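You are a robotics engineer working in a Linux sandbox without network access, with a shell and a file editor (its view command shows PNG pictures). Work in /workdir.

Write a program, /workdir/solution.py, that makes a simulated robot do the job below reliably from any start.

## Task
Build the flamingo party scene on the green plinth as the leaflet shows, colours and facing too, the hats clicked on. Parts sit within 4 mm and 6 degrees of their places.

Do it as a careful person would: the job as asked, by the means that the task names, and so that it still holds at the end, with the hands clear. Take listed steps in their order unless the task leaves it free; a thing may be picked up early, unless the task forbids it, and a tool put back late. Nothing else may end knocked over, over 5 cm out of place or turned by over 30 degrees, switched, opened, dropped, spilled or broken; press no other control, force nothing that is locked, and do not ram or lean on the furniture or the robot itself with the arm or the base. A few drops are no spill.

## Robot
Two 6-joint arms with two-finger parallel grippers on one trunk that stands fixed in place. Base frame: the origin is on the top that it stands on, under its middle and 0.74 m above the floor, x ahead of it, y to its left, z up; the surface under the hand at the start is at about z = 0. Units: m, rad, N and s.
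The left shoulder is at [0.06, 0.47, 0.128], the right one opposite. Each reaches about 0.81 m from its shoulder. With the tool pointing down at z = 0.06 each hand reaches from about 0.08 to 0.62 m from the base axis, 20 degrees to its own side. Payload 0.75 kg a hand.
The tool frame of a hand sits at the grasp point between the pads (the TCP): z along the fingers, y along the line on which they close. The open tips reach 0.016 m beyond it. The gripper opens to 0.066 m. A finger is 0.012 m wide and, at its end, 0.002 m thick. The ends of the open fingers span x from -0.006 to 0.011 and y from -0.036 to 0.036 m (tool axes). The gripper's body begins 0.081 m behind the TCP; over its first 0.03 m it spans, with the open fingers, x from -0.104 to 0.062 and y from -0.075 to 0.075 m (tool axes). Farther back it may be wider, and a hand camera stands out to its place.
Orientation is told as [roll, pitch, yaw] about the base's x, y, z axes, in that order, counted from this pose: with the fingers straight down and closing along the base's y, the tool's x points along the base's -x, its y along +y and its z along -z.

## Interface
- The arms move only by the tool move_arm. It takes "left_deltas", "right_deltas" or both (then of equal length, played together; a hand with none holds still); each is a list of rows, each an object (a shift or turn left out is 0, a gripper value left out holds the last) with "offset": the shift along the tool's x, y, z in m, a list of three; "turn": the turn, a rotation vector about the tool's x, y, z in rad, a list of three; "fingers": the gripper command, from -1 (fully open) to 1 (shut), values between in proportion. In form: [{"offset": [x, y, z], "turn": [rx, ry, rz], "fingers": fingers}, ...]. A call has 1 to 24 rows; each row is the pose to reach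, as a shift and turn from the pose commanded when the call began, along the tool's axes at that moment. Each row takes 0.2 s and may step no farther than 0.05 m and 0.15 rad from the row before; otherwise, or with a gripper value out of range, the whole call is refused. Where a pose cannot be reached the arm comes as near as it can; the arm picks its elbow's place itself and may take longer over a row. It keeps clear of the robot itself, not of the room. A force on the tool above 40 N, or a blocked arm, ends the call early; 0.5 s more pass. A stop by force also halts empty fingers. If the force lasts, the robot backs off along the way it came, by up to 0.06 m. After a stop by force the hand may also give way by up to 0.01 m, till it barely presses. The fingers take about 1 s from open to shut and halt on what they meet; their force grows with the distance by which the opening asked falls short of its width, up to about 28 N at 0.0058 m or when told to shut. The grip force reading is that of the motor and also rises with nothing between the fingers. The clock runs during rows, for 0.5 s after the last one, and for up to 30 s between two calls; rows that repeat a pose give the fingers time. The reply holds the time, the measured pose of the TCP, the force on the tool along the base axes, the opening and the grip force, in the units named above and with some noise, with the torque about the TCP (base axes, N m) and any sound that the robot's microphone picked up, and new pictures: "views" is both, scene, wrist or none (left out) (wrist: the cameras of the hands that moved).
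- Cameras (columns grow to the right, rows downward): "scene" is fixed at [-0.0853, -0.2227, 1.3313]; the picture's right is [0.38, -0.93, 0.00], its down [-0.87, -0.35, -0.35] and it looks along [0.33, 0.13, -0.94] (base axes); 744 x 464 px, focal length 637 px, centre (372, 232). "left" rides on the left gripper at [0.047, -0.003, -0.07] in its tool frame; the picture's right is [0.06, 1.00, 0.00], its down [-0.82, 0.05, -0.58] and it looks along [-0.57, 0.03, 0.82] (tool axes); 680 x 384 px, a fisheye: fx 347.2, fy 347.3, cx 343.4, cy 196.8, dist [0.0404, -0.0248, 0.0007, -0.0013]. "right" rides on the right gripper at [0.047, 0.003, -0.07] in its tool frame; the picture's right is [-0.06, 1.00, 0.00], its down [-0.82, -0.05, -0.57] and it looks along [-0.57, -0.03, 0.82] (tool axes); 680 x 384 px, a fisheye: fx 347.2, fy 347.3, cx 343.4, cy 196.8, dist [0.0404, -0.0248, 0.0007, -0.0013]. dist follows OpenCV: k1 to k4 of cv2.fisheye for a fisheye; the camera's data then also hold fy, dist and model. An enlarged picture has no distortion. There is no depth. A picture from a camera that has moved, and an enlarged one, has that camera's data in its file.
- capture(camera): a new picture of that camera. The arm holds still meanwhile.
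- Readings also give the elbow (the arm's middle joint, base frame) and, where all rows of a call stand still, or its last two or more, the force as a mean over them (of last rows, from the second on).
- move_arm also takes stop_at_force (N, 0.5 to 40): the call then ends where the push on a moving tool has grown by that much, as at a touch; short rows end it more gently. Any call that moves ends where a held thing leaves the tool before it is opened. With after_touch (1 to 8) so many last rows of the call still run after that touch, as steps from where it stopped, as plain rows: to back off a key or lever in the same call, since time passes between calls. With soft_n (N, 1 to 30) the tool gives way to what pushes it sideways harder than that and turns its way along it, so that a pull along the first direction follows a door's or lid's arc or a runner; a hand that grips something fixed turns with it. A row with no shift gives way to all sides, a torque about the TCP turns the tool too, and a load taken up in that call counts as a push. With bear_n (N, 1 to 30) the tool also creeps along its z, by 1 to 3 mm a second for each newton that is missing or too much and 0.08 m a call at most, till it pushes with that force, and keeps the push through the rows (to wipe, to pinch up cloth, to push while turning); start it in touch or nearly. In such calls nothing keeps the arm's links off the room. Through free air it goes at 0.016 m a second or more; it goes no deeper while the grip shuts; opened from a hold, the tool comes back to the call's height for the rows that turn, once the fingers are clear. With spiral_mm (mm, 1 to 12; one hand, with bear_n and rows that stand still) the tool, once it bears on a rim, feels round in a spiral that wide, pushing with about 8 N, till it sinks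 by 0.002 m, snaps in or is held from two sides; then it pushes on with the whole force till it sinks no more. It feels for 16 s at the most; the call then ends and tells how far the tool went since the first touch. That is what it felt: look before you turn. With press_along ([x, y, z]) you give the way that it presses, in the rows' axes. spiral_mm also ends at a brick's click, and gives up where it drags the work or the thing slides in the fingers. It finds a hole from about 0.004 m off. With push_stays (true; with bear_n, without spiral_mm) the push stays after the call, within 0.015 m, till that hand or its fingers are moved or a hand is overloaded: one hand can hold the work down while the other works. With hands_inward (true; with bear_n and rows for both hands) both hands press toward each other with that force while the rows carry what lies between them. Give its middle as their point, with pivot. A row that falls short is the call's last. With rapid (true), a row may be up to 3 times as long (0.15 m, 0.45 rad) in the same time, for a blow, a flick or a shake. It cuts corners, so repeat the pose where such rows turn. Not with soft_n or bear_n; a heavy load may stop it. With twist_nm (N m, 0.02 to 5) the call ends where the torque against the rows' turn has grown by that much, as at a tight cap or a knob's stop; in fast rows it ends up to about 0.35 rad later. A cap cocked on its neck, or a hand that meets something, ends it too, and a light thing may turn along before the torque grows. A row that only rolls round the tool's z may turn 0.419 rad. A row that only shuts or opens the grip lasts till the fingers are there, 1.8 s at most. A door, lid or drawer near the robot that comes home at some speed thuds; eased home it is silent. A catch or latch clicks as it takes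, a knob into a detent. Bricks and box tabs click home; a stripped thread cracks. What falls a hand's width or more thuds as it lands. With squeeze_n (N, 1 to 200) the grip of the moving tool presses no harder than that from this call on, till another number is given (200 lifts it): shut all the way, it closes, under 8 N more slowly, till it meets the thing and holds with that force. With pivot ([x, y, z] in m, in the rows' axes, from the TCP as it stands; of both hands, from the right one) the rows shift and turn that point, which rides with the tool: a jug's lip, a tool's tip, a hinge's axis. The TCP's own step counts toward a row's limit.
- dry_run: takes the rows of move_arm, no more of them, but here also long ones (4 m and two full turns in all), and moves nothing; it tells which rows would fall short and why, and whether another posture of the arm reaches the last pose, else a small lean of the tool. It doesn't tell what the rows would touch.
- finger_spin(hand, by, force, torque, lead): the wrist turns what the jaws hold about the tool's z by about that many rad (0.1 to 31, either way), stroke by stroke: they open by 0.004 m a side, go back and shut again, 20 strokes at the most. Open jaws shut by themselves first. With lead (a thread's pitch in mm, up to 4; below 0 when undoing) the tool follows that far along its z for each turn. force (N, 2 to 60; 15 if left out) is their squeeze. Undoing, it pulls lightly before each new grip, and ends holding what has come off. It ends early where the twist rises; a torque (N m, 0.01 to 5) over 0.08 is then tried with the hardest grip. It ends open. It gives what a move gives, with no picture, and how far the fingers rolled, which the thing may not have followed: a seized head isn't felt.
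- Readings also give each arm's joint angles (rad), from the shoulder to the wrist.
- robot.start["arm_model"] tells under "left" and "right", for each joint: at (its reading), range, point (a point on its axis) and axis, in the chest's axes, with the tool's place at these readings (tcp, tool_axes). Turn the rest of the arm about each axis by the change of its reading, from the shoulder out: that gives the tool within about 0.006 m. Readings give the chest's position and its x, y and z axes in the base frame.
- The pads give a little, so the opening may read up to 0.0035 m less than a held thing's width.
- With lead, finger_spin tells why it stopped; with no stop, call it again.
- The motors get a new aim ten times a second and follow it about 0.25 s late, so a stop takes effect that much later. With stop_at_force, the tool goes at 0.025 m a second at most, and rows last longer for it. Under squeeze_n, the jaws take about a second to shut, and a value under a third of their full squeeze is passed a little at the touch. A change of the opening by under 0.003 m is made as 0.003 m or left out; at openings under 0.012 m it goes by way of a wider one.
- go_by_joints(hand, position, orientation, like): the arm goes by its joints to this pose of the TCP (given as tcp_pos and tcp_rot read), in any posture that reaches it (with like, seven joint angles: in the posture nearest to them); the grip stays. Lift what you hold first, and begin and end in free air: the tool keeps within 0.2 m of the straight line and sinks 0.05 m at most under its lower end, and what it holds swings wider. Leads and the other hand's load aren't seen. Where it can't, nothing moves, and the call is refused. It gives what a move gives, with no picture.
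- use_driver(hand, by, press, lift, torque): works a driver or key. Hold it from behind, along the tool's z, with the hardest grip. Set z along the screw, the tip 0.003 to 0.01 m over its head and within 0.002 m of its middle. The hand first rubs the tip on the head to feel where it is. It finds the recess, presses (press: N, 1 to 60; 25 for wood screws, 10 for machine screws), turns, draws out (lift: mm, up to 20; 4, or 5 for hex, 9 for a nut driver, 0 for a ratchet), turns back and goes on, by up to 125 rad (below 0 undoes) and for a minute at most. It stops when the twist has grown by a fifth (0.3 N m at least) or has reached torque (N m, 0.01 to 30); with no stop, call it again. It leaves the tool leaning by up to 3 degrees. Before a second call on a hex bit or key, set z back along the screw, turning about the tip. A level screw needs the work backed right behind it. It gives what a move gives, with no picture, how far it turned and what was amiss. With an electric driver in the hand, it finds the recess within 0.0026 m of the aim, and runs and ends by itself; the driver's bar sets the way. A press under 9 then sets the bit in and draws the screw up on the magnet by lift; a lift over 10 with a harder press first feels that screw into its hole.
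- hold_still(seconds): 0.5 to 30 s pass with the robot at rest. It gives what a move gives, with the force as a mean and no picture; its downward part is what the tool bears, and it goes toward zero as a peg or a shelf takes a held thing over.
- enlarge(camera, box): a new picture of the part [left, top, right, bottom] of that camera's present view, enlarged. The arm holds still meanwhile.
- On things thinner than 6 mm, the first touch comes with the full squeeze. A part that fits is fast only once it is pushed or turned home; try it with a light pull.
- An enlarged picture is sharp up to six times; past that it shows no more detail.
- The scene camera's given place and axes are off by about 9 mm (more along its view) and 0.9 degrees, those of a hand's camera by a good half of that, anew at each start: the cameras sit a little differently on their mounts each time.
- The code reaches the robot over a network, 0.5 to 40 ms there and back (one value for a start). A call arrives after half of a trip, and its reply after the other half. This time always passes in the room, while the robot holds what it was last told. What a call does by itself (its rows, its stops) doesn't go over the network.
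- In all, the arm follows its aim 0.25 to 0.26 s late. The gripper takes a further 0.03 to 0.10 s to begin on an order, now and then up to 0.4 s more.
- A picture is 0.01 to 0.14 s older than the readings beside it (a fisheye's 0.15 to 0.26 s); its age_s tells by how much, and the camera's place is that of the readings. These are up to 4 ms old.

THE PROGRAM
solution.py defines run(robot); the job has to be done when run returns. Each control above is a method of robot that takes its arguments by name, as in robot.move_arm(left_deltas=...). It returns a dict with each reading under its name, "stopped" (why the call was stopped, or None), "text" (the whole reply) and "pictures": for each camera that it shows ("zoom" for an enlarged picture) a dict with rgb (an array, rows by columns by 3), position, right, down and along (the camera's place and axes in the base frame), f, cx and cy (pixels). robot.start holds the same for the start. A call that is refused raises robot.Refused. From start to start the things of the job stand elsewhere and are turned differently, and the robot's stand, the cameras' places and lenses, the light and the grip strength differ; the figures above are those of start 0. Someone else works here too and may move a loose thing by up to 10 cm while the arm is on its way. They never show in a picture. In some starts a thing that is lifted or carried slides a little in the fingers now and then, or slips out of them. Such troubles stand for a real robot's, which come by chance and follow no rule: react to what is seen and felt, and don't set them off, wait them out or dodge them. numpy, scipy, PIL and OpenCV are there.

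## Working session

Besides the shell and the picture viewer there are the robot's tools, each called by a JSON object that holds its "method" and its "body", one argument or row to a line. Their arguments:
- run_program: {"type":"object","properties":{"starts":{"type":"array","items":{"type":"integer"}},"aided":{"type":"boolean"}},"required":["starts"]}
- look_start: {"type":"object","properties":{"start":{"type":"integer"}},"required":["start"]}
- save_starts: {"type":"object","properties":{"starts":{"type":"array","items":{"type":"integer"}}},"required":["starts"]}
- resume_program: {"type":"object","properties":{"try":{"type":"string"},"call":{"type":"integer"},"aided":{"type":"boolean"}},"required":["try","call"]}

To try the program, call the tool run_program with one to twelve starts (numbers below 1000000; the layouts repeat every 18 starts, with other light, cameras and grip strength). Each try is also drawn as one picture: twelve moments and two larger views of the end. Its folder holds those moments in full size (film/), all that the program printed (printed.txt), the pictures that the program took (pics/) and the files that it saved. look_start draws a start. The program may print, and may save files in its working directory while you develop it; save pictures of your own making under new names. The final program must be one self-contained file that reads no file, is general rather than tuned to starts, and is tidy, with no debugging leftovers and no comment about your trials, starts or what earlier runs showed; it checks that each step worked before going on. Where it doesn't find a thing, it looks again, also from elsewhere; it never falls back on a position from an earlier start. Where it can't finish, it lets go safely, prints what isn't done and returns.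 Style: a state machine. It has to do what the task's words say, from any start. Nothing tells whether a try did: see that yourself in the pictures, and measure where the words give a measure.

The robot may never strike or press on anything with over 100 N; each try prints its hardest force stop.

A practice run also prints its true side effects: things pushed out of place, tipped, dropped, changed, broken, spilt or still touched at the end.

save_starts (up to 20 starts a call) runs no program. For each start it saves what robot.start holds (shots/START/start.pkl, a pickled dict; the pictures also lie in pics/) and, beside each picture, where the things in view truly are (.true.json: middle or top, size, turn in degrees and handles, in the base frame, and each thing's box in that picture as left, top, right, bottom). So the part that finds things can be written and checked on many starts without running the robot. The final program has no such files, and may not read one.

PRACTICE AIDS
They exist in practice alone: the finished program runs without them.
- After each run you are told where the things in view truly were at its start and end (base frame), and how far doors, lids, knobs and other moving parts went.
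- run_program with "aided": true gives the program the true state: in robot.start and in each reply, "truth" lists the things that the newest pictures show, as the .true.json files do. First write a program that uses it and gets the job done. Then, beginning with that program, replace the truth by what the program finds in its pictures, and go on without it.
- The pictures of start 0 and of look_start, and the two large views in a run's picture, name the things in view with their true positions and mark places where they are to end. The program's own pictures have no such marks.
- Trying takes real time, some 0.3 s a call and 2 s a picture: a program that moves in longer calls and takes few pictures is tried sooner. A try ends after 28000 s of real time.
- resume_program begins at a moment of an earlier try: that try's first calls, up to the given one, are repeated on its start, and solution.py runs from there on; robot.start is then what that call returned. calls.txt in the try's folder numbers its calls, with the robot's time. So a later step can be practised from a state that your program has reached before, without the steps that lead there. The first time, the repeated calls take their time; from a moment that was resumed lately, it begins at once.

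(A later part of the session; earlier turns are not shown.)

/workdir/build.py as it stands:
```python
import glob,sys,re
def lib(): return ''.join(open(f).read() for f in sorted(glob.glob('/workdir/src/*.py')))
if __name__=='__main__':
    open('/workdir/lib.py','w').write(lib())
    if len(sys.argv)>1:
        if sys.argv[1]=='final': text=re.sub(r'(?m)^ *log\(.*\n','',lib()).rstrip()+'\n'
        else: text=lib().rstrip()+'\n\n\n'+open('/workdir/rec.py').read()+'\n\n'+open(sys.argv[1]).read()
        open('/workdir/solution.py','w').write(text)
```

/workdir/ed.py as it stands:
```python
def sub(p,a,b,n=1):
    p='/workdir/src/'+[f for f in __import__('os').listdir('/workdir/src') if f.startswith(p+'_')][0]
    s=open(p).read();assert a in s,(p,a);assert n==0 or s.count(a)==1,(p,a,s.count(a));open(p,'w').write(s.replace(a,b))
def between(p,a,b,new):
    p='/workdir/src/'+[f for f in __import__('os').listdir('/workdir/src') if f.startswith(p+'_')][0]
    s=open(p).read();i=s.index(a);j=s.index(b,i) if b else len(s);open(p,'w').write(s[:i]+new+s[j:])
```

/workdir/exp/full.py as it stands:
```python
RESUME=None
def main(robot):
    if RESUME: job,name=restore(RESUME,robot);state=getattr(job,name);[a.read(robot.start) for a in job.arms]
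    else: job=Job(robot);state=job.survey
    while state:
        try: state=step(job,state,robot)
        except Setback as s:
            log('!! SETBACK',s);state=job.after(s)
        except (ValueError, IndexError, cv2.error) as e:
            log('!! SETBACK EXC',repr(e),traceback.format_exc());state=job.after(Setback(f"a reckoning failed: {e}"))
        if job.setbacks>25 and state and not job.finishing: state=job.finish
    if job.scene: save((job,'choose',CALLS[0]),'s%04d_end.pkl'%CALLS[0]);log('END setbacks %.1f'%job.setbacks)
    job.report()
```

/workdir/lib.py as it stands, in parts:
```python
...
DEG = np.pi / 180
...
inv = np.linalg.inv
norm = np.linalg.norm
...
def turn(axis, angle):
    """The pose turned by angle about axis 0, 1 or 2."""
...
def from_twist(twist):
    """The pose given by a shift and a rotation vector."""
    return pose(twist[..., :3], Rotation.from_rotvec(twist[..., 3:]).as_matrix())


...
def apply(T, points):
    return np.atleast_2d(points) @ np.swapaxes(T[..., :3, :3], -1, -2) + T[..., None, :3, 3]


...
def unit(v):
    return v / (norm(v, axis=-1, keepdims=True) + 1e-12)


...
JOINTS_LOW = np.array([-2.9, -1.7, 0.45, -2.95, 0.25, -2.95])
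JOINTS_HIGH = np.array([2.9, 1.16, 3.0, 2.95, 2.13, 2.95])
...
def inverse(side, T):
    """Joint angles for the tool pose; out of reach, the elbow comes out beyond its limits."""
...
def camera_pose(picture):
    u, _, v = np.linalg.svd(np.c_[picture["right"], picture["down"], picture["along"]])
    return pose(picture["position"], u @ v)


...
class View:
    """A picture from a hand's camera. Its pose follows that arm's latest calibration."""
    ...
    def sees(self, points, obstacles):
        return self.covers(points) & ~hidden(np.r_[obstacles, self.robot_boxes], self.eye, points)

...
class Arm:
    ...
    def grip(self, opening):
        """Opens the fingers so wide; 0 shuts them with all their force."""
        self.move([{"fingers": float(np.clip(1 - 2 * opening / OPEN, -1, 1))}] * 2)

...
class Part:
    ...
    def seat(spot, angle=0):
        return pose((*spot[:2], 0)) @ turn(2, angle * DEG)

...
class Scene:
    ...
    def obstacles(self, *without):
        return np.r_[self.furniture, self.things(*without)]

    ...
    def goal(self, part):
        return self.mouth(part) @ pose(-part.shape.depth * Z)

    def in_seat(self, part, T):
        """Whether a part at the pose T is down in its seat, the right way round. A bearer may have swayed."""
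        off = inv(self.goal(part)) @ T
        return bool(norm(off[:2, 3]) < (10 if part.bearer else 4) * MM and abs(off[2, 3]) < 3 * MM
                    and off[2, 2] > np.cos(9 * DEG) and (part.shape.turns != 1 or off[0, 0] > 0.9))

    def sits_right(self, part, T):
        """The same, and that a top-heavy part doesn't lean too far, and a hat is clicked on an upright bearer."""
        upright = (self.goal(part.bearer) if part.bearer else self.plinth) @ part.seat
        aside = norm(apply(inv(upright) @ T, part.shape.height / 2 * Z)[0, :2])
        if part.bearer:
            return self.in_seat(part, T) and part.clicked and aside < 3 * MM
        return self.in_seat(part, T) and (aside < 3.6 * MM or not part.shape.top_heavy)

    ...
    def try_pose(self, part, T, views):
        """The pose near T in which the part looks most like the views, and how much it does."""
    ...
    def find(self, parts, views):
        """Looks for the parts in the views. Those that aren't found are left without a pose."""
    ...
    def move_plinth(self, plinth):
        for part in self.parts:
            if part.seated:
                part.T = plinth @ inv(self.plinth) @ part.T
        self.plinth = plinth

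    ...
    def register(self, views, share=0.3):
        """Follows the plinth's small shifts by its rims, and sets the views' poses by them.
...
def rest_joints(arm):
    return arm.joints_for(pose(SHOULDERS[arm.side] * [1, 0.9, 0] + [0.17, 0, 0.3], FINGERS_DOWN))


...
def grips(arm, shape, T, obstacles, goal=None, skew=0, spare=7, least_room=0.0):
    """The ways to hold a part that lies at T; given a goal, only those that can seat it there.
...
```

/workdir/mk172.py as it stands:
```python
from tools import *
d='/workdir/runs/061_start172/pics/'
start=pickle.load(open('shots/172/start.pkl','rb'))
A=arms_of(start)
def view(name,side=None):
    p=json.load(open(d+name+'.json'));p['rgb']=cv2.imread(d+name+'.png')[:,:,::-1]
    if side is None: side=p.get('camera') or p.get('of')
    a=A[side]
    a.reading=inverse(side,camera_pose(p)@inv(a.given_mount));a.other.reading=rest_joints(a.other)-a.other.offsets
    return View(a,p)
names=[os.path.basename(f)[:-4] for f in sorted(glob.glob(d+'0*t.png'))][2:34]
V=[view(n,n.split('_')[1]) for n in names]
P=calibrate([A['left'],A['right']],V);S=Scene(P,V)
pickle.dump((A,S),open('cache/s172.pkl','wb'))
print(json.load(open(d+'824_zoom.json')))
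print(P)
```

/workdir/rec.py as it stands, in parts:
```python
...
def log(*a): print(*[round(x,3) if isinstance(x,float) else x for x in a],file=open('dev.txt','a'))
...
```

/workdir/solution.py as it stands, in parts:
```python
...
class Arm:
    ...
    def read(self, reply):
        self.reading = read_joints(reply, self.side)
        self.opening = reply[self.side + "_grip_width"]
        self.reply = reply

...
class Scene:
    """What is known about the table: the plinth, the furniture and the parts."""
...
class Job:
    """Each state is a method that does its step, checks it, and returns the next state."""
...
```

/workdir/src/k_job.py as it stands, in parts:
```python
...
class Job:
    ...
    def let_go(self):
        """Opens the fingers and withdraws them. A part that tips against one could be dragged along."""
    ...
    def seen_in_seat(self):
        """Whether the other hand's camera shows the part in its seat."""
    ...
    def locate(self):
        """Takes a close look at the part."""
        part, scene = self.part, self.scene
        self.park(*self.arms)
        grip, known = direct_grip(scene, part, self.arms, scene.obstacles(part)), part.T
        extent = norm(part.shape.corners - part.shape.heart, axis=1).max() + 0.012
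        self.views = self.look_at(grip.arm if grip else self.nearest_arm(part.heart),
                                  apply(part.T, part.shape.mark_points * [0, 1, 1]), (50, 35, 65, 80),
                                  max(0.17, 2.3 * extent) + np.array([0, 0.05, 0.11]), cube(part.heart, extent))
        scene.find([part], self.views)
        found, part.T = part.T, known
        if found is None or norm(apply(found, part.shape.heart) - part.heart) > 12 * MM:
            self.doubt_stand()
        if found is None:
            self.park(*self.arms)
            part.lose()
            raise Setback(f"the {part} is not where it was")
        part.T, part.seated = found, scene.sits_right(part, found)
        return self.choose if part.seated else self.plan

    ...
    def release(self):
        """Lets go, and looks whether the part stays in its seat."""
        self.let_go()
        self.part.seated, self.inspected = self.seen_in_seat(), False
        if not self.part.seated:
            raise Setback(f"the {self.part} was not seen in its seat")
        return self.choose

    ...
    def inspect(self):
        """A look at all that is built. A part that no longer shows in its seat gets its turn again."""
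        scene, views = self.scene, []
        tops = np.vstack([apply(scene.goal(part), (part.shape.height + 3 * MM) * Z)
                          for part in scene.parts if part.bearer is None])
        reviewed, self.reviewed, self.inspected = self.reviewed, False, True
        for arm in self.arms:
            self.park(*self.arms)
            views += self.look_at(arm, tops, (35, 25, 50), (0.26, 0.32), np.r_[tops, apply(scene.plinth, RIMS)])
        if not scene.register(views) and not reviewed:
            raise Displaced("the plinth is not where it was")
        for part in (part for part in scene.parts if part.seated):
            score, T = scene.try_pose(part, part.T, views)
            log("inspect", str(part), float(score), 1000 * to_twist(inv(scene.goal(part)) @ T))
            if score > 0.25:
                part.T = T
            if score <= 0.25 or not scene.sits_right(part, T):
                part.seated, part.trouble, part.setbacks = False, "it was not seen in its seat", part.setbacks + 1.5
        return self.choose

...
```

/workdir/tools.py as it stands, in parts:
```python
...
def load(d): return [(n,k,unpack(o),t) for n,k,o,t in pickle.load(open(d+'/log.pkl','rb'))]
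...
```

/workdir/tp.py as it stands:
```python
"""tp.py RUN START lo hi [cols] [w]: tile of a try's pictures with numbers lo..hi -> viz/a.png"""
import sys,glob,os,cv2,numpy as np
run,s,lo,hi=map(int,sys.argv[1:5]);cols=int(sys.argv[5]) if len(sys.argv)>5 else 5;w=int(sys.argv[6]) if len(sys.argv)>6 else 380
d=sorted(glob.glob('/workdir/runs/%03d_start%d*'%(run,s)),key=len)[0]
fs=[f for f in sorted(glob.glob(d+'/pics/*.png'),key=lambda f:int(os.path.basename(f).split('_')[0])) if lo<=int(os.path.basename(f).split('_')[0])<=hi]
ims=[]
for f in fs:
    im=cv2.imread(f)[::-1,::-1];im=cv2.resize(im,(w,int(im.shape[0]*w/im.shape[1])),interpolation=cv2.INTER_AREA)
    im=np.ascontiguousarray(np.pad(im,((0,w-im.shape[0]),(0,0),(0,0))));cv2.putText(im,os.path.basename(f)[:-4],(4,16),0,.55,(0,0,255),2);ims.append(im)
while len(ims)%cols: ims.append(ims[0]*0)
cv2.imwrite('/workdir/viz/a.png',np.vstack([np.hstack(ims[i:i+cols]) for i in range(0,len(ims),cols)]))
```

```bash
cd /workdir && cat src/g_seeing.py && sed -n 1,218p src/e_plinth.py | grep -n "def \|^[A-Z_]* =" 
```

```text
# ------------------------------------------------------------- seeing the parts

def outline(shape, T, view, spacing):
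    """Points on the shape's outline in the view, the way that it runs there, and their pieces."""
    corners = apply(T, shape.corners)
    pixels = view.project(corners).astype("f4")
    hulls = [cv2.convexHull(flat, returnPoints=False)[:, 0] + start
             for flat, start in zip(np.split(pixels, shape.starts), np.r_[0, shape.starts])]
    a, b = np.concatenate(hulls), np.concatenate([np.roll(hull, -1) for hull in hulls])
    owner = np.repeat(np.arange(len(hulls)), [len(hull) for hull in hulls])
    lengths = norm(pixels[b] - pixels[a], axis=1) + 1e-6
    normals = (pixels[b] - pixels[a])[:, ::-1] * [1, -1] / lengths[:, None]
    ends = np.cumsum(lengths)
    stations = np.arange(0, ends[-1], max(spacing, ends[-1] / 400))
    edge = np.searchsorted(ends, stations)
    share = ((ends[edge] - stations) / lengths[edge])[:, None]
    points = share * corners[a[edge]] + (1 - share) * corners[b[edge]]
    beside = share * pixels[a[edge]] + (1 - share) * pixels[b[edge]] + 1.5 * normals[edge]
    beyond = beside @ normals.T - np.sum(pixels[a] * normals, 1)
    free = (np.maximum.reduceat(beyond, np.flatnonzero(np.diff(owner, prepend=-1)), axis=1) > 0).all(1)
    return points[free], unit(corners[b] - corners[a])[edge[free]], owner[edge[free]]


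def find_edges(part, T, view, obstacles, reach):
    """Looks across the outline for the part's edges. Gives the outline's points, the normals of the
    planes of sight through them, how far along these the edges lie, how clear they are, and the count."""
    size = view.pixel_size(apply(T, part.shape.heart)[0])
    points, tangents, owner = outline(part.shape, T, view, max(1.2 * MM / size, 2.5))
    wanted = np.array([bit(part.paint(p.paint)) if p.paint else 0 for p in part.shape.pieces])[owner]
    rays = unit(points - view.eye)
    planes = unit(np.cross(tangents, rays))
    keep = (wanted > 0) & view.sees(points - 3 * MM * rays, obstacles)
    points, tangents, planes, wanted = points[keep], tangents[keep], planes[keep], wanted[keep]
    pixels, normals = image_normals(view, points, tangents, planes)
    scale = np.sum((view.project(points + 1e-4 * planes) - pixels) * normals, 1) / 1e-4
    reach = int(np.clip(np.ceil(reach / size), 2, 30))
    steps, colours = scan_lines(view, pixels, normals, reach)
    slope = 2 * norm(ndimage.gaussian_filter1d(colours, 1.5, axis=1, order=1), axis=2)
    painted = paints_of(colours) & wanted[:, None] > 0
    within, without = np.roll(painted, 3, 1) | np.roll(painted, 5, 1), np.roll(painted, -4, 1)
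    score = np.sqrt(slope) * within * np.where(without, 0.25, 1) * np.exp(-0.5 * (steps / reach) ** 2)
    score *= (slope >= np.roll(slope, 1, 1)) & (slope >= np.roll(slope, -1, 1)) & (slope > 4)
    shift, i, _ = strongest(steps, slope, score)
    n = np.arange(len(i))
    good = score[n, i] > np.where(wanted & (bit("stick") | bit("pale")), 0.3, 1.5)
    clarity = np.where(without[n, i], np.minimum(slope[n, i] / 20, 1), 1)
    return points[good], planes[good], (shift / scale)[good], clarity[good], len(points)


@dataclass
class Fit:
    T: np.ndarray
    support: float      # the share of the outline that lies on edges
    shifts: np.ndarray  # how far off the part appears in each view


def fit_outline(part, T, views, obstacles, reaches=(5, 3, 1.5), slack=(6 * MM, 0.15)):
    """Moves the part till its outline lies on the views' edges. Each view may be off by its play."""
    prior = np.diag(np.repeat(slack, 3) ** -2.0)
    moved_by, view_shifts = np.zeros(6), np.zeros((len(views), 3))
    for reach in reaches:
        pivot = apply(T, part.shape.heart)[0]
        found = [find_edges(part, shifted(T, shift), view, obstacles, reach * MM)
                 for view, shift in zip(views, view_shifts)]
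        which = np.repeat(np.arange(len(views)), [len(f[0]) for f in found])
        points, planes, distances, clarity = (np.concatenate([f[k] for f in found]) for k in range(4))
        noise = np.array([0.15 * MM + 0.5 * view.pixel_size(pivot) for view in views])[which]
        J = np.zeros((len(points), len(views) + 2, 3))
        J[:, 0], J[:, 1] = planes, np.cross(points - pivot, planes)
        J[np.arange(len(points)), which + 2] = planes
        J = J.reshape(len(points), 3 * len(views) + 6)
        stiffness = block_diag(prior, *(np.eye(3) / view.play ** 2 for view in views))
        now, step = np.r_[moved_by, view_shifts.ravel()], np.zeros(J.shape[1])
        for leniency in (0.5, 0.25, 0.12, 0.06, 0.0):
            spread = noise + leniency * reach * MM
            weights = 0.3 * clarity / (noise ** 2 * (1 + ((distances - J @ step) / spread) ** 2) ** 2)
            information = (J.T * weights) @ J + stiffness
            step = np.linalg.solve(information, J.T @ (weights * distances) - stiffness @ now)
        if part.shape.turns == 0:
            step[3:6] -= T[:3, 2] * (T[:3, 2] @ step[3:6])
        T = pose(pivot) @ from_twist(step[:6]) @ pose(-pivot) @ T
        moved_by, view_shifts = moved_by + step[:6], view_shifts + step[6:].reshape(-1, 3)
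    on_edges = clarity @ (np.abs(distances - J @ step) < 2 * noise)
    return Fit(T, on_edges / (10 + sum(f[4] for f in found)), view_shifts)


def fit_in_hand(part, tool, views, obstacles):
    """Fits a held part. If it isn't where it was taken, it may have slid or swung between the fingers."""
    best = fit_outline(part, part.T, views, obstacles, (7, 5, 3, 1.5, 0.7))
    pads = tool @ pose(8 * MM * Z)
    for swing, slide in itertools.product((0, 0.15, -0.15, 0.3, -0.3, 0.5, -0.5), (0, 7 * MM, 14 * MM, 22 * MM)):
        if best.support > 0.6:
            break
        T = shifted(pads @ turn(1, swing) @ inv(pads) @ part.T, -slide * Z)
        fit = fit_outline(part, T, views, obstacles, (7, 5, 3, 1.5, 0.7))
        best = fit if fit.support > best.support + 0.02 else best
    return best


def likeness(part, poses, views, obstacles):
    """For each pose, the share of the part's marks that show their paint."""
    shape = part.shape
    points, normals = apply(poses, shape.mark_points), shape.mark_normals @ np.swapaxes(poses[..., :3, :3], -1, -2)
    wanted = np.array([bit(part.paint(mark[2])) for mark in shape.marks])
    hits, looks = 0.5, 1.0
    for view in views:
        facing = np.sum(normals * unit(view.eye - points), -1)
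        shown = ((facing > 0.35) | (facing == 0)) & view.sees(points, obstacles)
        hits = hits + (shown & (view.lookup(points, view.paints) & wanted > 0)).sum(-1)
        looks = looks + shown.sum(-1)
    return hits / looks


def find_spots(colour, views, obstacles):
    """The middles of thick things of the colour, the thickest first."""
    points, depths = [np.zeros((0, 3))], []
    for view in views:
        ribbon = int(view.lens["f"] / (34 if colour in ("teal", "blue") else 70)) | 1
        mask = cv2.medianBlur((view.paints & bit(colour) > 0).astype("u1"), 3)
        mask = cv2.morphologyEx(mask, cv2.MORPH_CLOSE, np.ones((ribbon, ribbon)))
        cv2.drawContours(mask, cv2.findContours(mask, cv2.RETR_EXTERNAL, cv2.CHAIN_APPROX_SIMPLE)[0], -1, 1, -1)
        depth = cv2.GaussianBlur(cv2.distanceTransform(mask, cv2.DIST_L2, 3), (5, 5), 0)
        depths.append(depth)
        peaks = ((depth > 2) & (depth == cv2.dilate(depth, np.ones((15, 15))))).astype("u1")
        for pixel in cv2.connectedComponentsWithStats(peaks)[3][1:]:
            line = view.at_height(pixel, np.arange(0.004, 0.135, 0.002)[:, None])
            radius = depth[int(pixel[1]), int(pixel[0])] * view.pixel_size(line)
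            points.append(line[(radius > 2.5 * MM) & (radius < 16 * MM) & (norm(line - view.eye, axis=1) < 0.6)])
    points = np.concatenate(points)
    points = points[gaps(obstacles, points) > 1 * MM]

    def thickness(places):
        total, seen, count = 0.0, 0, 0.5
        for view, depth in zip(views, depths):
            shown = view.covers(places) & (norm(places - view.eye, axis=-1) < 0.55)
            radius = np.minimum(view.lookup(places, depth) * view.pixel_size(places), 11 * MM) * shown
            total, seen, count = total + radius, seen + (radius > 1.5 * MM), count + shown
        return total / count * (seen >= 2)

    spots, scores = [], thickness(points)
    nudges = np.stack(combinations(*[np.arange(-4, 5, 2) * MM] * 3), -1)
    while len(spots) < 22 and scores.max(initial=0) > 1.8 * MM:
        start = points[scores.argmax()]
        around = thickness(start + nudges)
        weights = np.maximum(around - 0.85 * around.max(), 0)
        spots.append(start + weights @ nudges / weights.sum())
        scores[norm(points - start, axis=1) < 19 * MM] = 0
    return spots


def resting_poses(shape, spot):
    """The ways that a part may stand or lie with its heart at the spot."""
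    if shape.turns == 0:
        yaw, lean = combinations(np.arange(0, 360, 5 if shape.height > 0.05 else 15), (60, 72, 82, 92, 103))
        yaw, lean = np.r_[0, yaw], np.r_[0, lean]
    else:
        yaw, lean = combinations(np.arange(0, 360, 10), (0, 180, 90) if shape.turns == 4 else (0, 90, -90, 65, -65))
    return pose(spot) @ turn(2, yaw * DEG) @ turn(1, lean * DEG) @ pose(-shape.heart)


def tumbled_poses(part, spot, views, obstacles):
    """Likely poses of a fallen part at the spot, bred from turns drawn at random."""
    poses = pose(spot, Rotation.from_quat(RANDOM.normal(size=(3000, 4))).as_matrix())
    foot = pose(-part.shape.heart)
    for spread in (0.2, 0.1, 0.05):
        best = poses[np.argsort(-likeness(part, poses @ foot, views, obstacles))[:50]]
        nudges = RANDOM.normal(0, spread * np.repeat([0.025, 1], 3), (15, len(best), 6))
        poses = np.concatenate([best, *(best @ from_twist(twists) for twists in nudges)])
    return poses @ foot


def shows_text(T, views):
    """Whether the backdrop's front, at the pose T, has the lettering on it."""
    y, z = combinations(np.arange(-34, 35), np.arange(137, 157))
    patch = apply(T, np.c_[0 * y - 2, y, z] * MM)
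    facing = [view for view in views if view.covers(patch).all()]
    if not facing:
        return True
    view = max(facing, key=lambda v: abs(unit(v.eye - patch[0]) @ T[:3, 0]) / v.pixel_size(patch[0]))
    dark, usual = np.percentile(view.sample(view.project(patch))[:, 1], (4, 70))
    return (dark < 0.82 * usual) == ((view.eye - patch[0]) @ T[:3, 0] < 0)


4:PLINTH_HALF = np.array([62, 126]) * MM
5:PLINTH_TOP = 26 * MM
6:SLOTS = np.array([[-46, 62, 2.4, 15.5], [-46, -62, 2.4, 15.5], [-18, 0, 2.4, 15.5], [12, 36, 2.4, 15.5],
8:HOLES = np.array([[-26, 110], [-2, 82], [-2, -82], [-26, -110], [22, 112], [44, 85], [44, -85], [22, -112]]) * MM
9:HOLE_RADIUS = 2.9 * MM
11:FINGER_CORNERS = np.array([[7.8, -33.3, 16], [-2, -33.3, 16], [7.8, 33.3, 16], [-2, 33.3, 16]]) * MM
14:def plinth_rims():
34:def scan_lines(view, pixels, normals, reach):
42:def strongest(steps, strength, score):
49:def image_normals(view, points, tangents, outward, T=None):
56:def find_rims(view, T, reach, usable):
69:def robust_fit(residuals, size, scale, prior=None, rounds=4):
83:def fit_camera(view, T, reaches, usable, slack):
96:def top_map(view, T, half=(0.13, 0.19)):
103:def match_openings(view, T):
132:def rough_plinth(views):
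151:def find_fingers(arm, views):
167:def calibrate(arms, views):
179:    def adopt(x):
186:    def residuals(x):
```

```bash
cd /workdir && export OMP_NUM_THREADS=1 OPENBLAS_NUM_THREADS=1 && cat > t172.py <<'E'
from tools import *
d='/workdir/runs/061_start172/pics/'
A,S=pickle.load(open('cache/s172.pkl','rb'))
def view(n,side=None):
    name='%03d_zoom'%n
    p=json.load(open(d+name+'.json'));p['rgb']=cv2.imread(d+name+'.png')[:,:,::-1]
    best=None
    for s,a in A.items():
        if side and s!=side: continue
        q=inverse(s,camera_pose(p)@inv(a.given_mount))
        ok=np.isfinite(q).all() and (q>JOINTS_LOW-.02).all() and (q<JOINTS_HIGH+.02).all()
        if ok or side: best=(s,q) if best is None else ('both',None)
    s,q=best
    if s=='both': return None
    a=A[s];a.reading=q;a.other.reading=rest_joints(a.other)-a.other.offsets
    return View(a,p)
def aside(p,T):
    up=S.plinth@p.seat;return 1000*apply(inv(up)@T,p.shape.height/2*Z)[0,:2]
def tilt(p,T): return np.degrees((inv(S.plinth)@T)[:2,2])
def foot(p,T): return 1000*(inv(S.goal(p))@T)[:3,3]
for p in S.parts: p.T=S.goal(p) if p.bearer is None else None;p.seated=p.handled=True
for p in S.parts:
    if p.bearer: p.T=S.goal(p)
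tall=[p for p in S.parts if p.shape.top_heavy]
if __name__=='__main__':
  for ns in ([(824,'left'),(826,'left'),(829,'right'),(831,'right')],[(1095,'left'),(1097,'left'),(1100,'right'),(1102,'right')]):
    V=[view(*n) for n in ns]
    print('reg',S.register(V),S.register(V),1000*S.plinth[:2,3],np.degrees(S.plinth[1,0]))
    for p in tall:
        sc,T=S.try_pose(p,p.T,V);print(str(p),round(sc,2),aside(p,T),round(norm(aside(p,T)),2),tilt(p,T),foot(p,T),S.sits_right(p,T));p.T=T
E
python3 t172.py; python3 tp.py 61 172 824 965 8 230
```

```text
reg 4 4 [304.8  -41.84] 0.5275281328100717
purple tall balloon 0.84 [ 2.44 -2.28] 3.34 [ 2.88 -2.65] [-0.39  0.33  0.76] True
yellow tall balloon 0.85 [-2.1   0.18] 2.11 [-3.11  0.42] [ 0.96 -0.23  0.84] True
orange tall balloon 0.83 [-2.76  0.13] 2.76 [-3.46  0.18] [ 0.64 -0.05  0.69] True
pink tall balloon 0.86 [-0.2 -2.4] 2.41 [-0.18 -2.59] [-0.02  0.15  0.57] True
reg 4 4 [303.87 -43.86] -0.44974953629351877
purple tall balloon 0.85 [ 1.86 -2.57] 3.18 [ 2.72 -2.82] [-0.82  0.2   1.64] True
yellow tall balloon 0.73 [-2.16  0.66] 2.26 [-3.25  0.96] [ 1.05 -0.28  0.93] True
orange tall balloon 0.82 [-3.06  1.36] 3.35 [-3.33  1.77] [ 0.22 -0.38  0.94] True
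pink tall balloon 0.87 [ 0.28 -2.17] 2.18 [ 0.67 -2.64] [-0.38  0.43  0.84] True
```

View /workdir/viz/a.png

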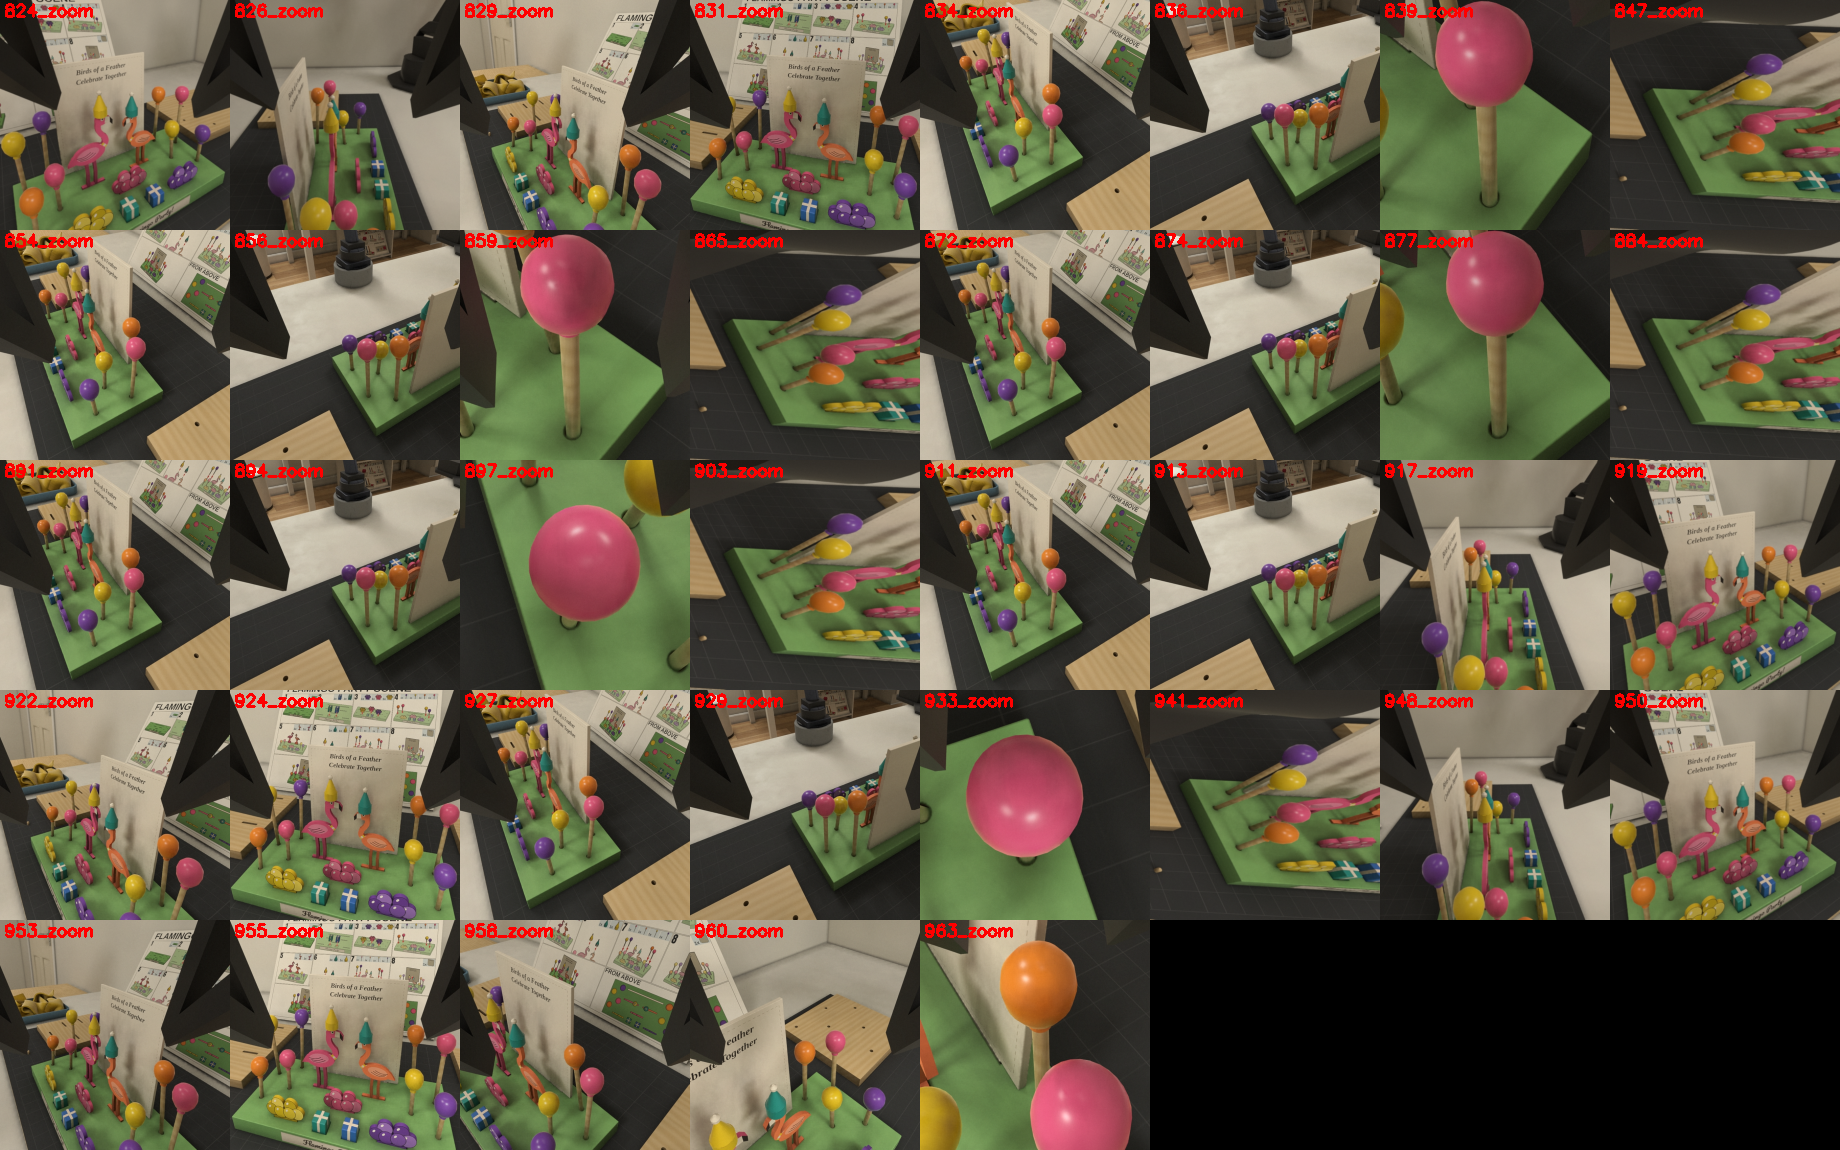

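```bash
cd /workdir && export OMP_NUM_THREADS=1 OPENBLAS_NUM_THREADS=1 && cat > t172b.py <<'E'
from t172 import *
pink=[p for p in tall if p.colour=='pink'][0];orange=[p for p in tall if p.colour=='orange'][0]
P0=S.plinth.copy()
def insp(ns):
    V=[view(n,s) for n,s in zip(ns,['left','left','right','right'])]
    print('INSPECT',ns,'reg',S.register(V),1000*S.plinth[:2,3],round(np.degrees(S.plinth[1,0]),2))
    for p in (pink,orange):
        out=[]
        for dx,dy in [(0,0),(1,0),(-1,0),(0,1),(0,-1),(1,1),(1,-1),(-1,1),(-1,-1)]:
            T0=S.goal(p)@turn(0,dx*3*DEG)@turn(1,dy*3*DEG)
            sc,T=S.try_pose(p,T0,V);out.append('%.2f/%.1f'%(sc,norm(aside(p,T))))
        sc,T=S.try_pose(p,S.goal(p),V);p.T=T
        print('  ',str(p),' '.join(out),aside(p,T),foot(p,T))
def loc(p,ns):
    V=[view(n,'right') for n in ns]
    sc,T=S.try_pose(p,p.T,V);s='unreg %.2f aside %s %.1f tilt %s foot %s'%(sc,aside(p,T),norm(aside(p,T)),tilt(p,T),foot(p,T))
    keep=S.plinth.copy();p.T=T
    r=S.register(V);sc,T=S.try_pose(p,p.T,V)
    print(ns,s,'| reg',r,'%.2f aside %s %.1f foot %s'%(sc,aside(p,T),norm(aside(p,T)),foot(p,T)),1000*(S.plinth-keep)[:2,3])
    S.move_plinth(keep)
insp((824,826,829,831))
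for ns in [(834,836),(854,856),(872,874),(891,894),(911,913)]: loc(pink,ns)
insp((917,919,922,924))
loc(pink,(927,929))
insp((948,950,953,955))
for ns in [(958,960),(977,979),(997,999),(1018,1020),(1037,1039),(1057,1059),(1076,1078)]: loc(orange,ns)
insp((1095,1097,1100,1102))
E
python3 t172b.py
```

```text
INSPECT (824, 826, 829, 831) reg 4 [304.81 -41.82] 0.53
   pink tall balloon 0.87/2.4 0.87/2.4 0.87/2.4 0.87/2.4 0.87/2.4 0.87/2.4 0.87/2.4 0.87/2.4 0.87/2.4 [-0.13 -2.44] [0.01 0.11 0.54]
   orange tall balloon 0.83/2.7 0.83/2.7 0.83/2.7 0.81/2.6 0.83/2.7 0.81/2.6 0.83/2.7 0.81/2.6 0.83/2.7 [-2.7   0.11] [ 0.64 -0.06  0.62]
(834, 836) unreg 0.74 aside [-1.48 -3.59] 3.9 tilt [ 0.21 -2.79] foot [-1.69 -0.84  2.03] | reg 2 0.76 aside [-0.43 -2.33] 2.4 foot [-0.64  0.31  0.6 ] [-0.52 -0.61]
(854, 856) unreg 0.82 aside [ 0.31 -3.52] 3.5 tilt [ 2.16 -2.81] foot [-1.82 -0.75  1.95] | reg 2 0.76 aside [ 1.5  -2.33] 2.8 foot [-0.49  0.34  0.63] [-0.68 -0.67]
(872, 874) unreg 0.80 aside [ 1.27 -3.46] 3.7 tilt [ 3.03 -2.83] foot [-1.7  -0.67  1.99] | reg 2 0.75 aside [ 2.37 -2.3 ] 3.3 foot [-0.57  0.31  0.59] [-0.48 -0.6 ]
(891, 894) unreg 0.77 aside [-0.39 -3.45] 3.5 tilt [ 1.42 -2.87] foot [-1.79 -0.62  2.1 ] | reg 2 0.74 aside [ 0.76 -2.4 ] 2.5 foot [-0.5   0.38  0.75] [-0.84 -0.62]
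(911, 913) unreg 0.73 aside [ 0.84 -5.67] 5.7 tilt [ 3.01 -2.88] foot [-2.13 -2.84  2.09] | reg 2 0.74 aside [ 2.18 -2.51] 3.3 foot [-0.5   0.36  1.28] [-0.45 -2.38]
INSPECT (917, 919, 922, 924) reg 4 [305.08 -43.29] 0.13
   pink tall balloon 0.87/3.7 0.87/3.7 0.87/3.7 0.87/3.7 0.87/3.7 0.87/3.6 0.87/3.7 0.87/3.7 0.87/3.6 [ 2.68 -2.51] [0.15 0.   0.53]
   orange tall balloon 0.82/2.9 0.82/2.9 0.82/2.9 0.82/2.6 0.82/2.9 0.83/2.6 0.83/2.9 0.83/2.6 0.82/2.9 [-2.89  0.58] [ 0.52 -0.23  0.73]
(927, 929) unreg 0.81 aside [ 1.56 -4.12] 4.4 tilt [ 3.05 -2.87] foot [-1.45 -1.29  2.13] | reg 2 0.76 aside [ 2.34 -2.33] 3.3 foot [-0.62  0.41  0.78] [-0.27 -1.12]
INSPECT (948, 950, 953, 955) reg 4 [304.93 -43.61] 0.09
   pink tall balloon 0.89/2.7 0.90/2.7 0.89/2.7 0.90/2.7 0.89/2.7 0.90/2.7 0.90/2.7 0.90/2.7 0.90/2.7 [ 2.67 -0.29] [0.04 0.03 0.53]
   orange tall balloon 0.81/4.0 0.82/4.0 0.81/4.0 0.82/3.9 0.81/4.0 0.84/3.9 0.82/4.0 0.82/3.9 0.81/4.0 [-2.81  2.84] [ 0.53 -0.74  0.7 ]
(958, 960) unreg 0.75 aside [-3.27  3.27] 4.6 tilt [-3.18  3.36] foot [-0.14 -0.04  1.78] | reg 2 0.80 aside [-2.99  3.17] 4.4 foot [ 0.08 -0.3   0.64] [0.04 0.61]
(977, 979) unreg 0.74 aside [-3.77  0.1 ] 3.8 tilt [-3.44  1.66] foot [-0.39 -1.53  2.01] | reg 2 0.75 aside [-2.77  1.21] 3.0 foot [ 0.28 -0.48  0.46] [ 0.2  -0.63]
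(997, 999) unreg 0.79 aside [-3.84  0.85] 3.9 tilt [-3.44  2.19] foot [-0.46 -1.31  2.  ] | reg 2 0.80 aside [-2.76  2.07] 3.4 foot [ 0.49 -0.19  0.64] [ 0.17 -0.79]
(1018, 1020) unreg 0.79 aside [-3.95 -1.35] 4.2 tilt [-3.42  0.03] foot [-0.58 -1.38  2.06] | reg 2 0.74 aside [-2.75 -0.34] 2.8 foot [ 0.45 -0.4   0.68] [-0.03 -0.52]
(1037, 1039) unreg 0.77 aside [-5.49  0.6 ] 5.5 tilt [-3.38  2.22] foot [-2.16 -1.59  1.87] | reg 2 0.79 aside [-3.06  2.15] 3.7 foot [ 0.5  -0.04  1.25] [-1.4  -0.81]
(1057, 1059) unreg 0.75 aside [-5.51 -1.02] 5.6 tilt [-3.22  0.95] foot [-2.34 -1.96  1.86] | reg 2 0.75 aside [-2.9   0.64] 3.0 foot [ 0.35 -0.31  0.77] [-1.19 -0.88]
(1076, 1078) unreg 0.77 aside [-5.26 -1.15] 5.4 tilt [-3.4   0.39] foot [-1.92 -1.54  2.2 ] | reg 2 0.72 aside [-2.81  0.22] 2.8 foot [ 0.55 -0.17  0.83] [-0.97 -0.54]
INSPECT (1095, 1097, 1100, 1102) reg 4 [303.87 -44.05] -0.44
   pink tall balloon 0.89/2.3 0.89/2.3 0.89/2.3 0.89/2.3 0.89/2.3 0.89/2.3 0.89/2.3 0.89/2.3 0.89/2.3 [ 0.44 -2.24] [-0.37  0.39  0.63]
   orange tall balloon 0.83/3.1 0.85/3.2 0.83/3.1 0.82/3.1 0.83/3.1 0.83/3.2 0.85/3.2 0.81/3.1 0.83/3.1 [-2.84  1.32] [ 0.4  -0.36  0.75]
```

```bash
cd /workdir && export OMP_NUM_THREADS=1 OPENBLAS_NUM_THREADS=1
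cat > t172c.py <<'E'
from t172 import *
pink=[p for p in tall if p.colour=='pink'][0]
rng=np.random.default_rng(0);P0=S.plinth.copy()
for k in range(14):
    S.move_plinth(P0@from_twist(rng.normal(0,1,6)*[1.2e-3,1.2e-3,0,0,0,.006]))
    for p in S.parts:
        p.T=S.goal(p)
        if p.shape.top_heavy: p.T=p.T@turn(0,rng.normal()*3*DEG)@turn(1,rng.normal()*3*DEG)
    V=[view(n,s) for n,s in zip((824,826,829,831),['left','left','right','right'])]
    r=S.register(V);out=[]
    for p in S.parts:
        sc,T=S.try_pose(p,p.T,V)
        if sc>.25:p.T=T
        if p.shape.top_heavy:
            heart=p.heart;others=S.obstacles(p)
            out.append('%s %.2f %.1f n%s'%(p.colour,sc,norm(aside(p,T)),[int(v.sees(heart+0.008*unit(v.eye-heart),others)) for v in V]))
    print(r,' | '.join(out))
E
python3 t172c.py; python3 tp.py 61 172 690 824 8 230
```

```text
4 purple 0.84 3.4 n[1, 1, 0, 1] | yellow 0.84 2.3 n[1, 1, 1, 0] | orange 0.84 2.8 n[1, 1, 1, 1] | pink 0.07 11.4 n[1, 1, 1, 1]
4 purple 0.84 3.6 n[1, 1, 0, 1] | yellow 0.84 2.2 n[1, 1, 1, 0] | orange 0.85 2.7 n[1, 1, 1, 1] | pink 0.86 2.2 n[1, 1, 1, 1]
4 purple 0.89 3.3 n[1, 1, 0, 1] | yellow 0.84 1.9 n[1, 0, 1, 0] | orange 0.85 2.3 n[1, 1, 1, 1] | pink 0.84 2.6 n[1, 1, 1, 1]
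4 purple 0.87 3.3 n[1, 1, 0, 1] | yellow 0.86 2.2 n[1, 0, 1, 0] | orange 0.84 3.0 n[1, 1, 1, 1] | pink 0.87 2.2 n[1, 1, 1, 1]
4 purple 0.84 3.2 n[1, 1, 0, 1] | yellow 0.86 2.0 n[1, 1, 1, 0] | orange 0.54 1.5 n[1, 1, 1, 1] | pink 0.85 2.6 n[1, 1, 1, 1]
4 purple 0.85 3.3 n[1, 1, 0, 1] | yellow 0.57 1.8 n[1, 0, 1, 0] | orange 0.83 3.2 n[1, 1, 1, 1] | pink 0.89 2.2 n[1, 1, 1, 1]
4 purple 0.87 3.4 n[1, 1, 0, 1] | yellow 0.84 2.1 n[1, 0, 1, 0] | orange 0.86 2.9 n[1, 1, 1, 1] | pink 0.87 2.3 n[1, 1, 1, 1]
4 purple 0.84 3.6 n[1, 1, 0, 1] | yellow 0.84 2.2 n[1, 1, 1, 0] | orange 0.85 2.9 n[1, 1, 1, 1] | pink 0.87 2.3 n[1, 1, 1, 1]
4 purple 0.89 3.5 n[1, 1, 0, 1] | yellow 0.84 2.2 n[1, 1, 1, 0] | orange 0.86 2.8 n[1, 1, 1, 1] | pink 0.87 2.3 n[1, 1, 1, 1]
4 purple 0.88 3.3 n[1, 1, 0, 1] | yellow 0.49 0.3 n[1, 0, 1, 0] | orange 0.78 2.4 n[1, 1, 1, 1] | pink 0.16 5.1 n[1, 1, 1, 1]
4 purple 0.47 3.1 n[1, 1, 0, 1] | yellow 0.48 0.8 n[1, 0, 1, 0] | orange 0.85 2.8 n[1, 1, 1, 1] | pink 0.86 2.5 n[1, 1, 1, 1]
4 purple 0.85 3.3 n[1, 1, 0, 1] | yellow 0.84 2.0 n[1, 1, 1, 0] | orange 0.82 2.7 n[1, 1, 1, 1] | pink 0.85 2.6 n[1, 1, 1, 1]
4 purple 0.88 3.2 n[1, 1, 0, 1] | yellow 0.83 2.2 n[1, 0, 1, 0] | orange 0.84 3.1 n[1, 1, 1, 1] | pink 0.85 2.3 n[1, 1, 1, 1]
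4 purple 0.89 3.4 n[1, 1, 0, 1] | yellow 0.84 2.3 n[1, 1, 1, 0] | orange 0.86 3.0 n[1, 1, 1, 1] | pink 0.86 2.1 n[1, 1, 1, 1]
```

```bash
cd /workdir && cat > e11.py <<'E'
from ed import *
sub('k','''        scene.find([part], self.views)
        found, part.T = part.T, known
''','''        views = [copy.copy(view) for view in self.views]
        if part.handled and scene.in_seat(part, known):
            scene.register(views)       # how it sits is judged against the plinth
        scene.find([part], views)
        found, part.T = part.T, known
''')
sub('k','''        """Lets go, and looks whether the part stays in its seat."""
        self.let_go()
        self.part.seated, self.inspected = self.seen_in_seat(), False
''','''        """Lets go, and looks whether the part stays in its seat. If it was only set right there, the other
        hand isn't standing by to see that, and the part is located anew."""
        watched = self.views[-1].arm is not self.grip.arm
        self.let_go()
        self.part.seated, self.inspected = watched and self.seen_in_seat(), False
''')
sub('k','''            score, T = scene.try_pose(part, part.T, views)
            log("inspect"''','''            score, T = scene.try_pose(part, scene.goal(part) if part.shape.top_heavy else part.T, views)
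            log("inspect"''')
E
python3 e11.py && diff <(cat bak/036/k_job.py) src/k_job.py; cat rec.py; grep -n "top_heavy" src/*.py; cat lean3.py
```

```text
232c232,235
<         scene.find([part], self.views)
---
>         views = [copy.copy(view) for view in self.views]
>         if part.handled and scene.in_seat(part, known):
>             scene.register(views)       # how it sits is judged against the plinth
>         scene.find([part], views)
395c398,400
<         """Lets go, and looks whether the part stays in its seat."""
---
>         """Lets go, and looks whether the part stays in its seat. If it was only set right there, the other
>         hand isn't standing by to see that, and the part is located anew."""
>         watched = self.views[-1].arm is not self.grip.arm
397c402
<         self.part.seated, self.inspected = self.seen_in_seat(), False
---
>         self.part.seated, self.inspected = watched and self.seen_in_seat(), False
458c463
<             score, T = scene.try_pose(part, part.T, views)
---
>             score, T = scene.try_pose(part, scene.goal(part) if part.shape.top_heavy else part.T, views)
import pickle, time, traceback, copy, os
LOG=[];CALLS=[0]
def pack(o):
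    o=dict(o)
    if 'pictures' in o: o['pictures']={c:{**p,'rgb':np.zeros(0)} for c,p in o['pictures'].items()}
    return o
class Rec:
    def __init__(s,r): s.r=r; s.start=r.start; s.Refused=r.Refused; s.tag=''
    def __getattr__(s,n):
        def f(**kw):
            CALLS[0]+=1
            o=getattr(s.r,n)(**kw); LOG.append((n,kw,pack(o),s.tag)); s.t=o.get('t',s.__dict__.get('t',0)); return o
        return f
def log(*a): print(*[round(x,3) if isinstance(x,float) else x for x in a],file=open('dev.txt','a'))
class Pk(pickle.Pickler):
    def persistent_id(s,o):
        if isinstance(o,Rec): return ('robot',)
        if isinstance(o,type) and globals().get(o.__name__) is o and o.__module__==Rec.__module__: return ('class',o.__name__)
    def reducer_override(s,o):
        if type(o).__module__==Rec.__module__ and not isinstance(o,type):
            d=dict(o.__dict__)
            if isinstance(o,View):
                d['lens']={**d['lens'],'rgb':cv2.imencode('.jpg',np.ascontiguousarray(d['lens']['rgb'],'u1'),[1,97])[1]};del d['rgb'],d['paints']
            if isinstance(o,Arm): d['reply']=pack(d['reply']);d['lens']={**d['lens'],'rgb':np.zeros(d['lens']['rgb'].shape[:2]+(0,))}
            return object.__new__,(type(o),),d
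        return NotImplemented
def save(o,f):
    with open(f,'wb') as h: Pk(h).dump(o)
def restore(f,robot):
    class U(pickle.Unpickler):
        def persistent_load(s,p): return robot if p[0]=='robot' else globals()[p[1]]
    job,name,calls=U(open(f,'rb')).load()
    for v in job.views: v.lens['rgb']=cv2.imdecode(v.lens['rgb'],1);v.develop()
    for p,n in zip(job.scene.parts,kit()): p.shape,p.seat,p.colour=n.shape,n.seat,n.colour
    CALLS[0]=calls
    return job,name
def step(job,state,robot):
    """runs one state, logging and saving"""
    robot.tag=state.__name__;t=time.process_time()
    if job.scene is not None: save((job,state.__name__,CALLS[0]),'s%04d_%s.pkl'%(CALLS[0],state.__name__))
    log('==',CALLS[0],state.__name__,job.part,'t=%.0f cpu=%.0f'%(robot.__dict__.get('t',0),t))
    return state()
def run(robot):
    np.set_printoptions(precision=2,suppress=True,linewidth=200)
    try: main(Rec(robot))
    except Exception: log(traceback.format_exc()); print(traceback.format_exc()[-600:])
    finally: pickle.dump(LOG,open('log.pkl','wb'))
src/f_shapes.py:64:        self.top_heavy = self.turns == 0 and self.height > 0.1
src/h_scene.py:144:        return self.in_seat(part, T) and (aside < 3.6 * MM or not part.shape.top_heavy)
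src/k_job.py:159:        if part.shape.top_heavy:
src/k_job.py:286:        if (part.bearer or part.shape.top_heavy) and self.scene.in_seat(part, part.T):
src/k_job.py:295:        if part.shape.top_heavy and part.T[2, 2] > np.cos(3 * LEAN):
src/k_job.py:372:        return self.lean if part.shape.top_heavy else self.release
src/k_job.py:463:            score, T = scene.try_pose(part, scene.goal(part) if part.shape.top_heavy else part.T, views)
from tools import *
import re
P=[]
for f in sorted(glob.glob('runs/0[3-9]*_start*/dev.txt')):
    if int(f[5:8])<int(sys.argv[1]): continue
    first=set()
    for l in open(f):
        m=re.match(r'inspect (\w+) tall balloon ([\d.]+) \[(.*)\]',l)
        if m and float(m[2])>0.5:
            T=from_twist(np.array(m[3].split(),float)/1000);p=1000*apply(T,0.0565*Z)[0,:2]
            P.append((*p,m[1] not in first,int(f.split('start')[1].split('/')[0].split('_')[0]),int(f[5:8])));first.add(m[1])
P=np.array(P);print(len(P),np.unique(P[:,4]))
r=norm(P[:,:2],axis=1);mi=np.abs(P[:,:2]).min(1);ma=np.abs(P[:,:2]).max(1)
F=P[:,2]>0
for lo in np.arange(0,3.2,0.4):
    k=(mi>=lo)&(mi<lo+0.4)
    if k.any(): print('minor %.1f n=%d first=%d major %.2f +- %.2f r %.2f max %.2f'%(lo,k.sum(),(k&F).sum(),ma[k].mean(),ma[k].std(),r[k].mean(),r[k].max()))
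im=np.full((600,600,3),255,'u1');c=lambda p:tuple(int(300+60*v) for v in p)
cv2.circle(im,(300,300),240,(0,0,255));cv2.circle(im,(300,300),225,(0,160,0))
for p in P: cv2.circle(im,c(p[:2]),3,(0,0,0) if p[2] else (255,0,0),-1)
cv2.imwrite('viz/a.png',im)
```

```bash
cd /workdir && python3 - <<'E'
s=open('exp/full.py').read()
stage='''FORCED=set();STAGED=[]
_sits,_inspect,_grasp=Scene.sits_right,Job.inspect,Job.grasp
def sits(self,part,T):
    up=(self.goal(part.bearer) if part.bearer else self.plinth)@part.seat
    ok=_sits(self,part,T)
    if part.handled and (part.bearer or part.shape.top_heavy): log('judge',str(part),1000*apply(inv(up)@T,part.shape.height/2*Z)[0,:2],ok,part in FORCED,'plinth',1000*self.plinth[:2,3],1000*self.plinth[1,0])
    return ok and part not in FORCED
def inspect(self):
    if not STAGED and all(p.seated for p in self.scene.parts):
        STAGED.append(1);FORCED.update([p for p in self.scene.parts if p.shape.top_heavy]+[[p for p in self.scene.parts if p.bearer][CALLS[0]%2]])
    return _inspect(self)
def grasp(self):
    FORCED.discard(self.part);return _grasp(self)
Scene.sits_right,Job.inspect,Job.grasp=sits,inspect,grasp
'''
open('exp/relean.py','w').write(stage+s.replace('job.setbacks>25','job.setbacks>35'))
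E
mkdir -p bak/037 && cp src/*.py bak/037/ && python3 build.py exp/relean.py && python3 lint.py; df -h /workdir | tail -1
```

```text
unused globals ['run']
unused attrs []
unknown attrs ['Refused', 'cache', 'capture', 'enlarge', 'start', 'x']
long lines []
/dev/vda        252G   31G   51G  39% /
```

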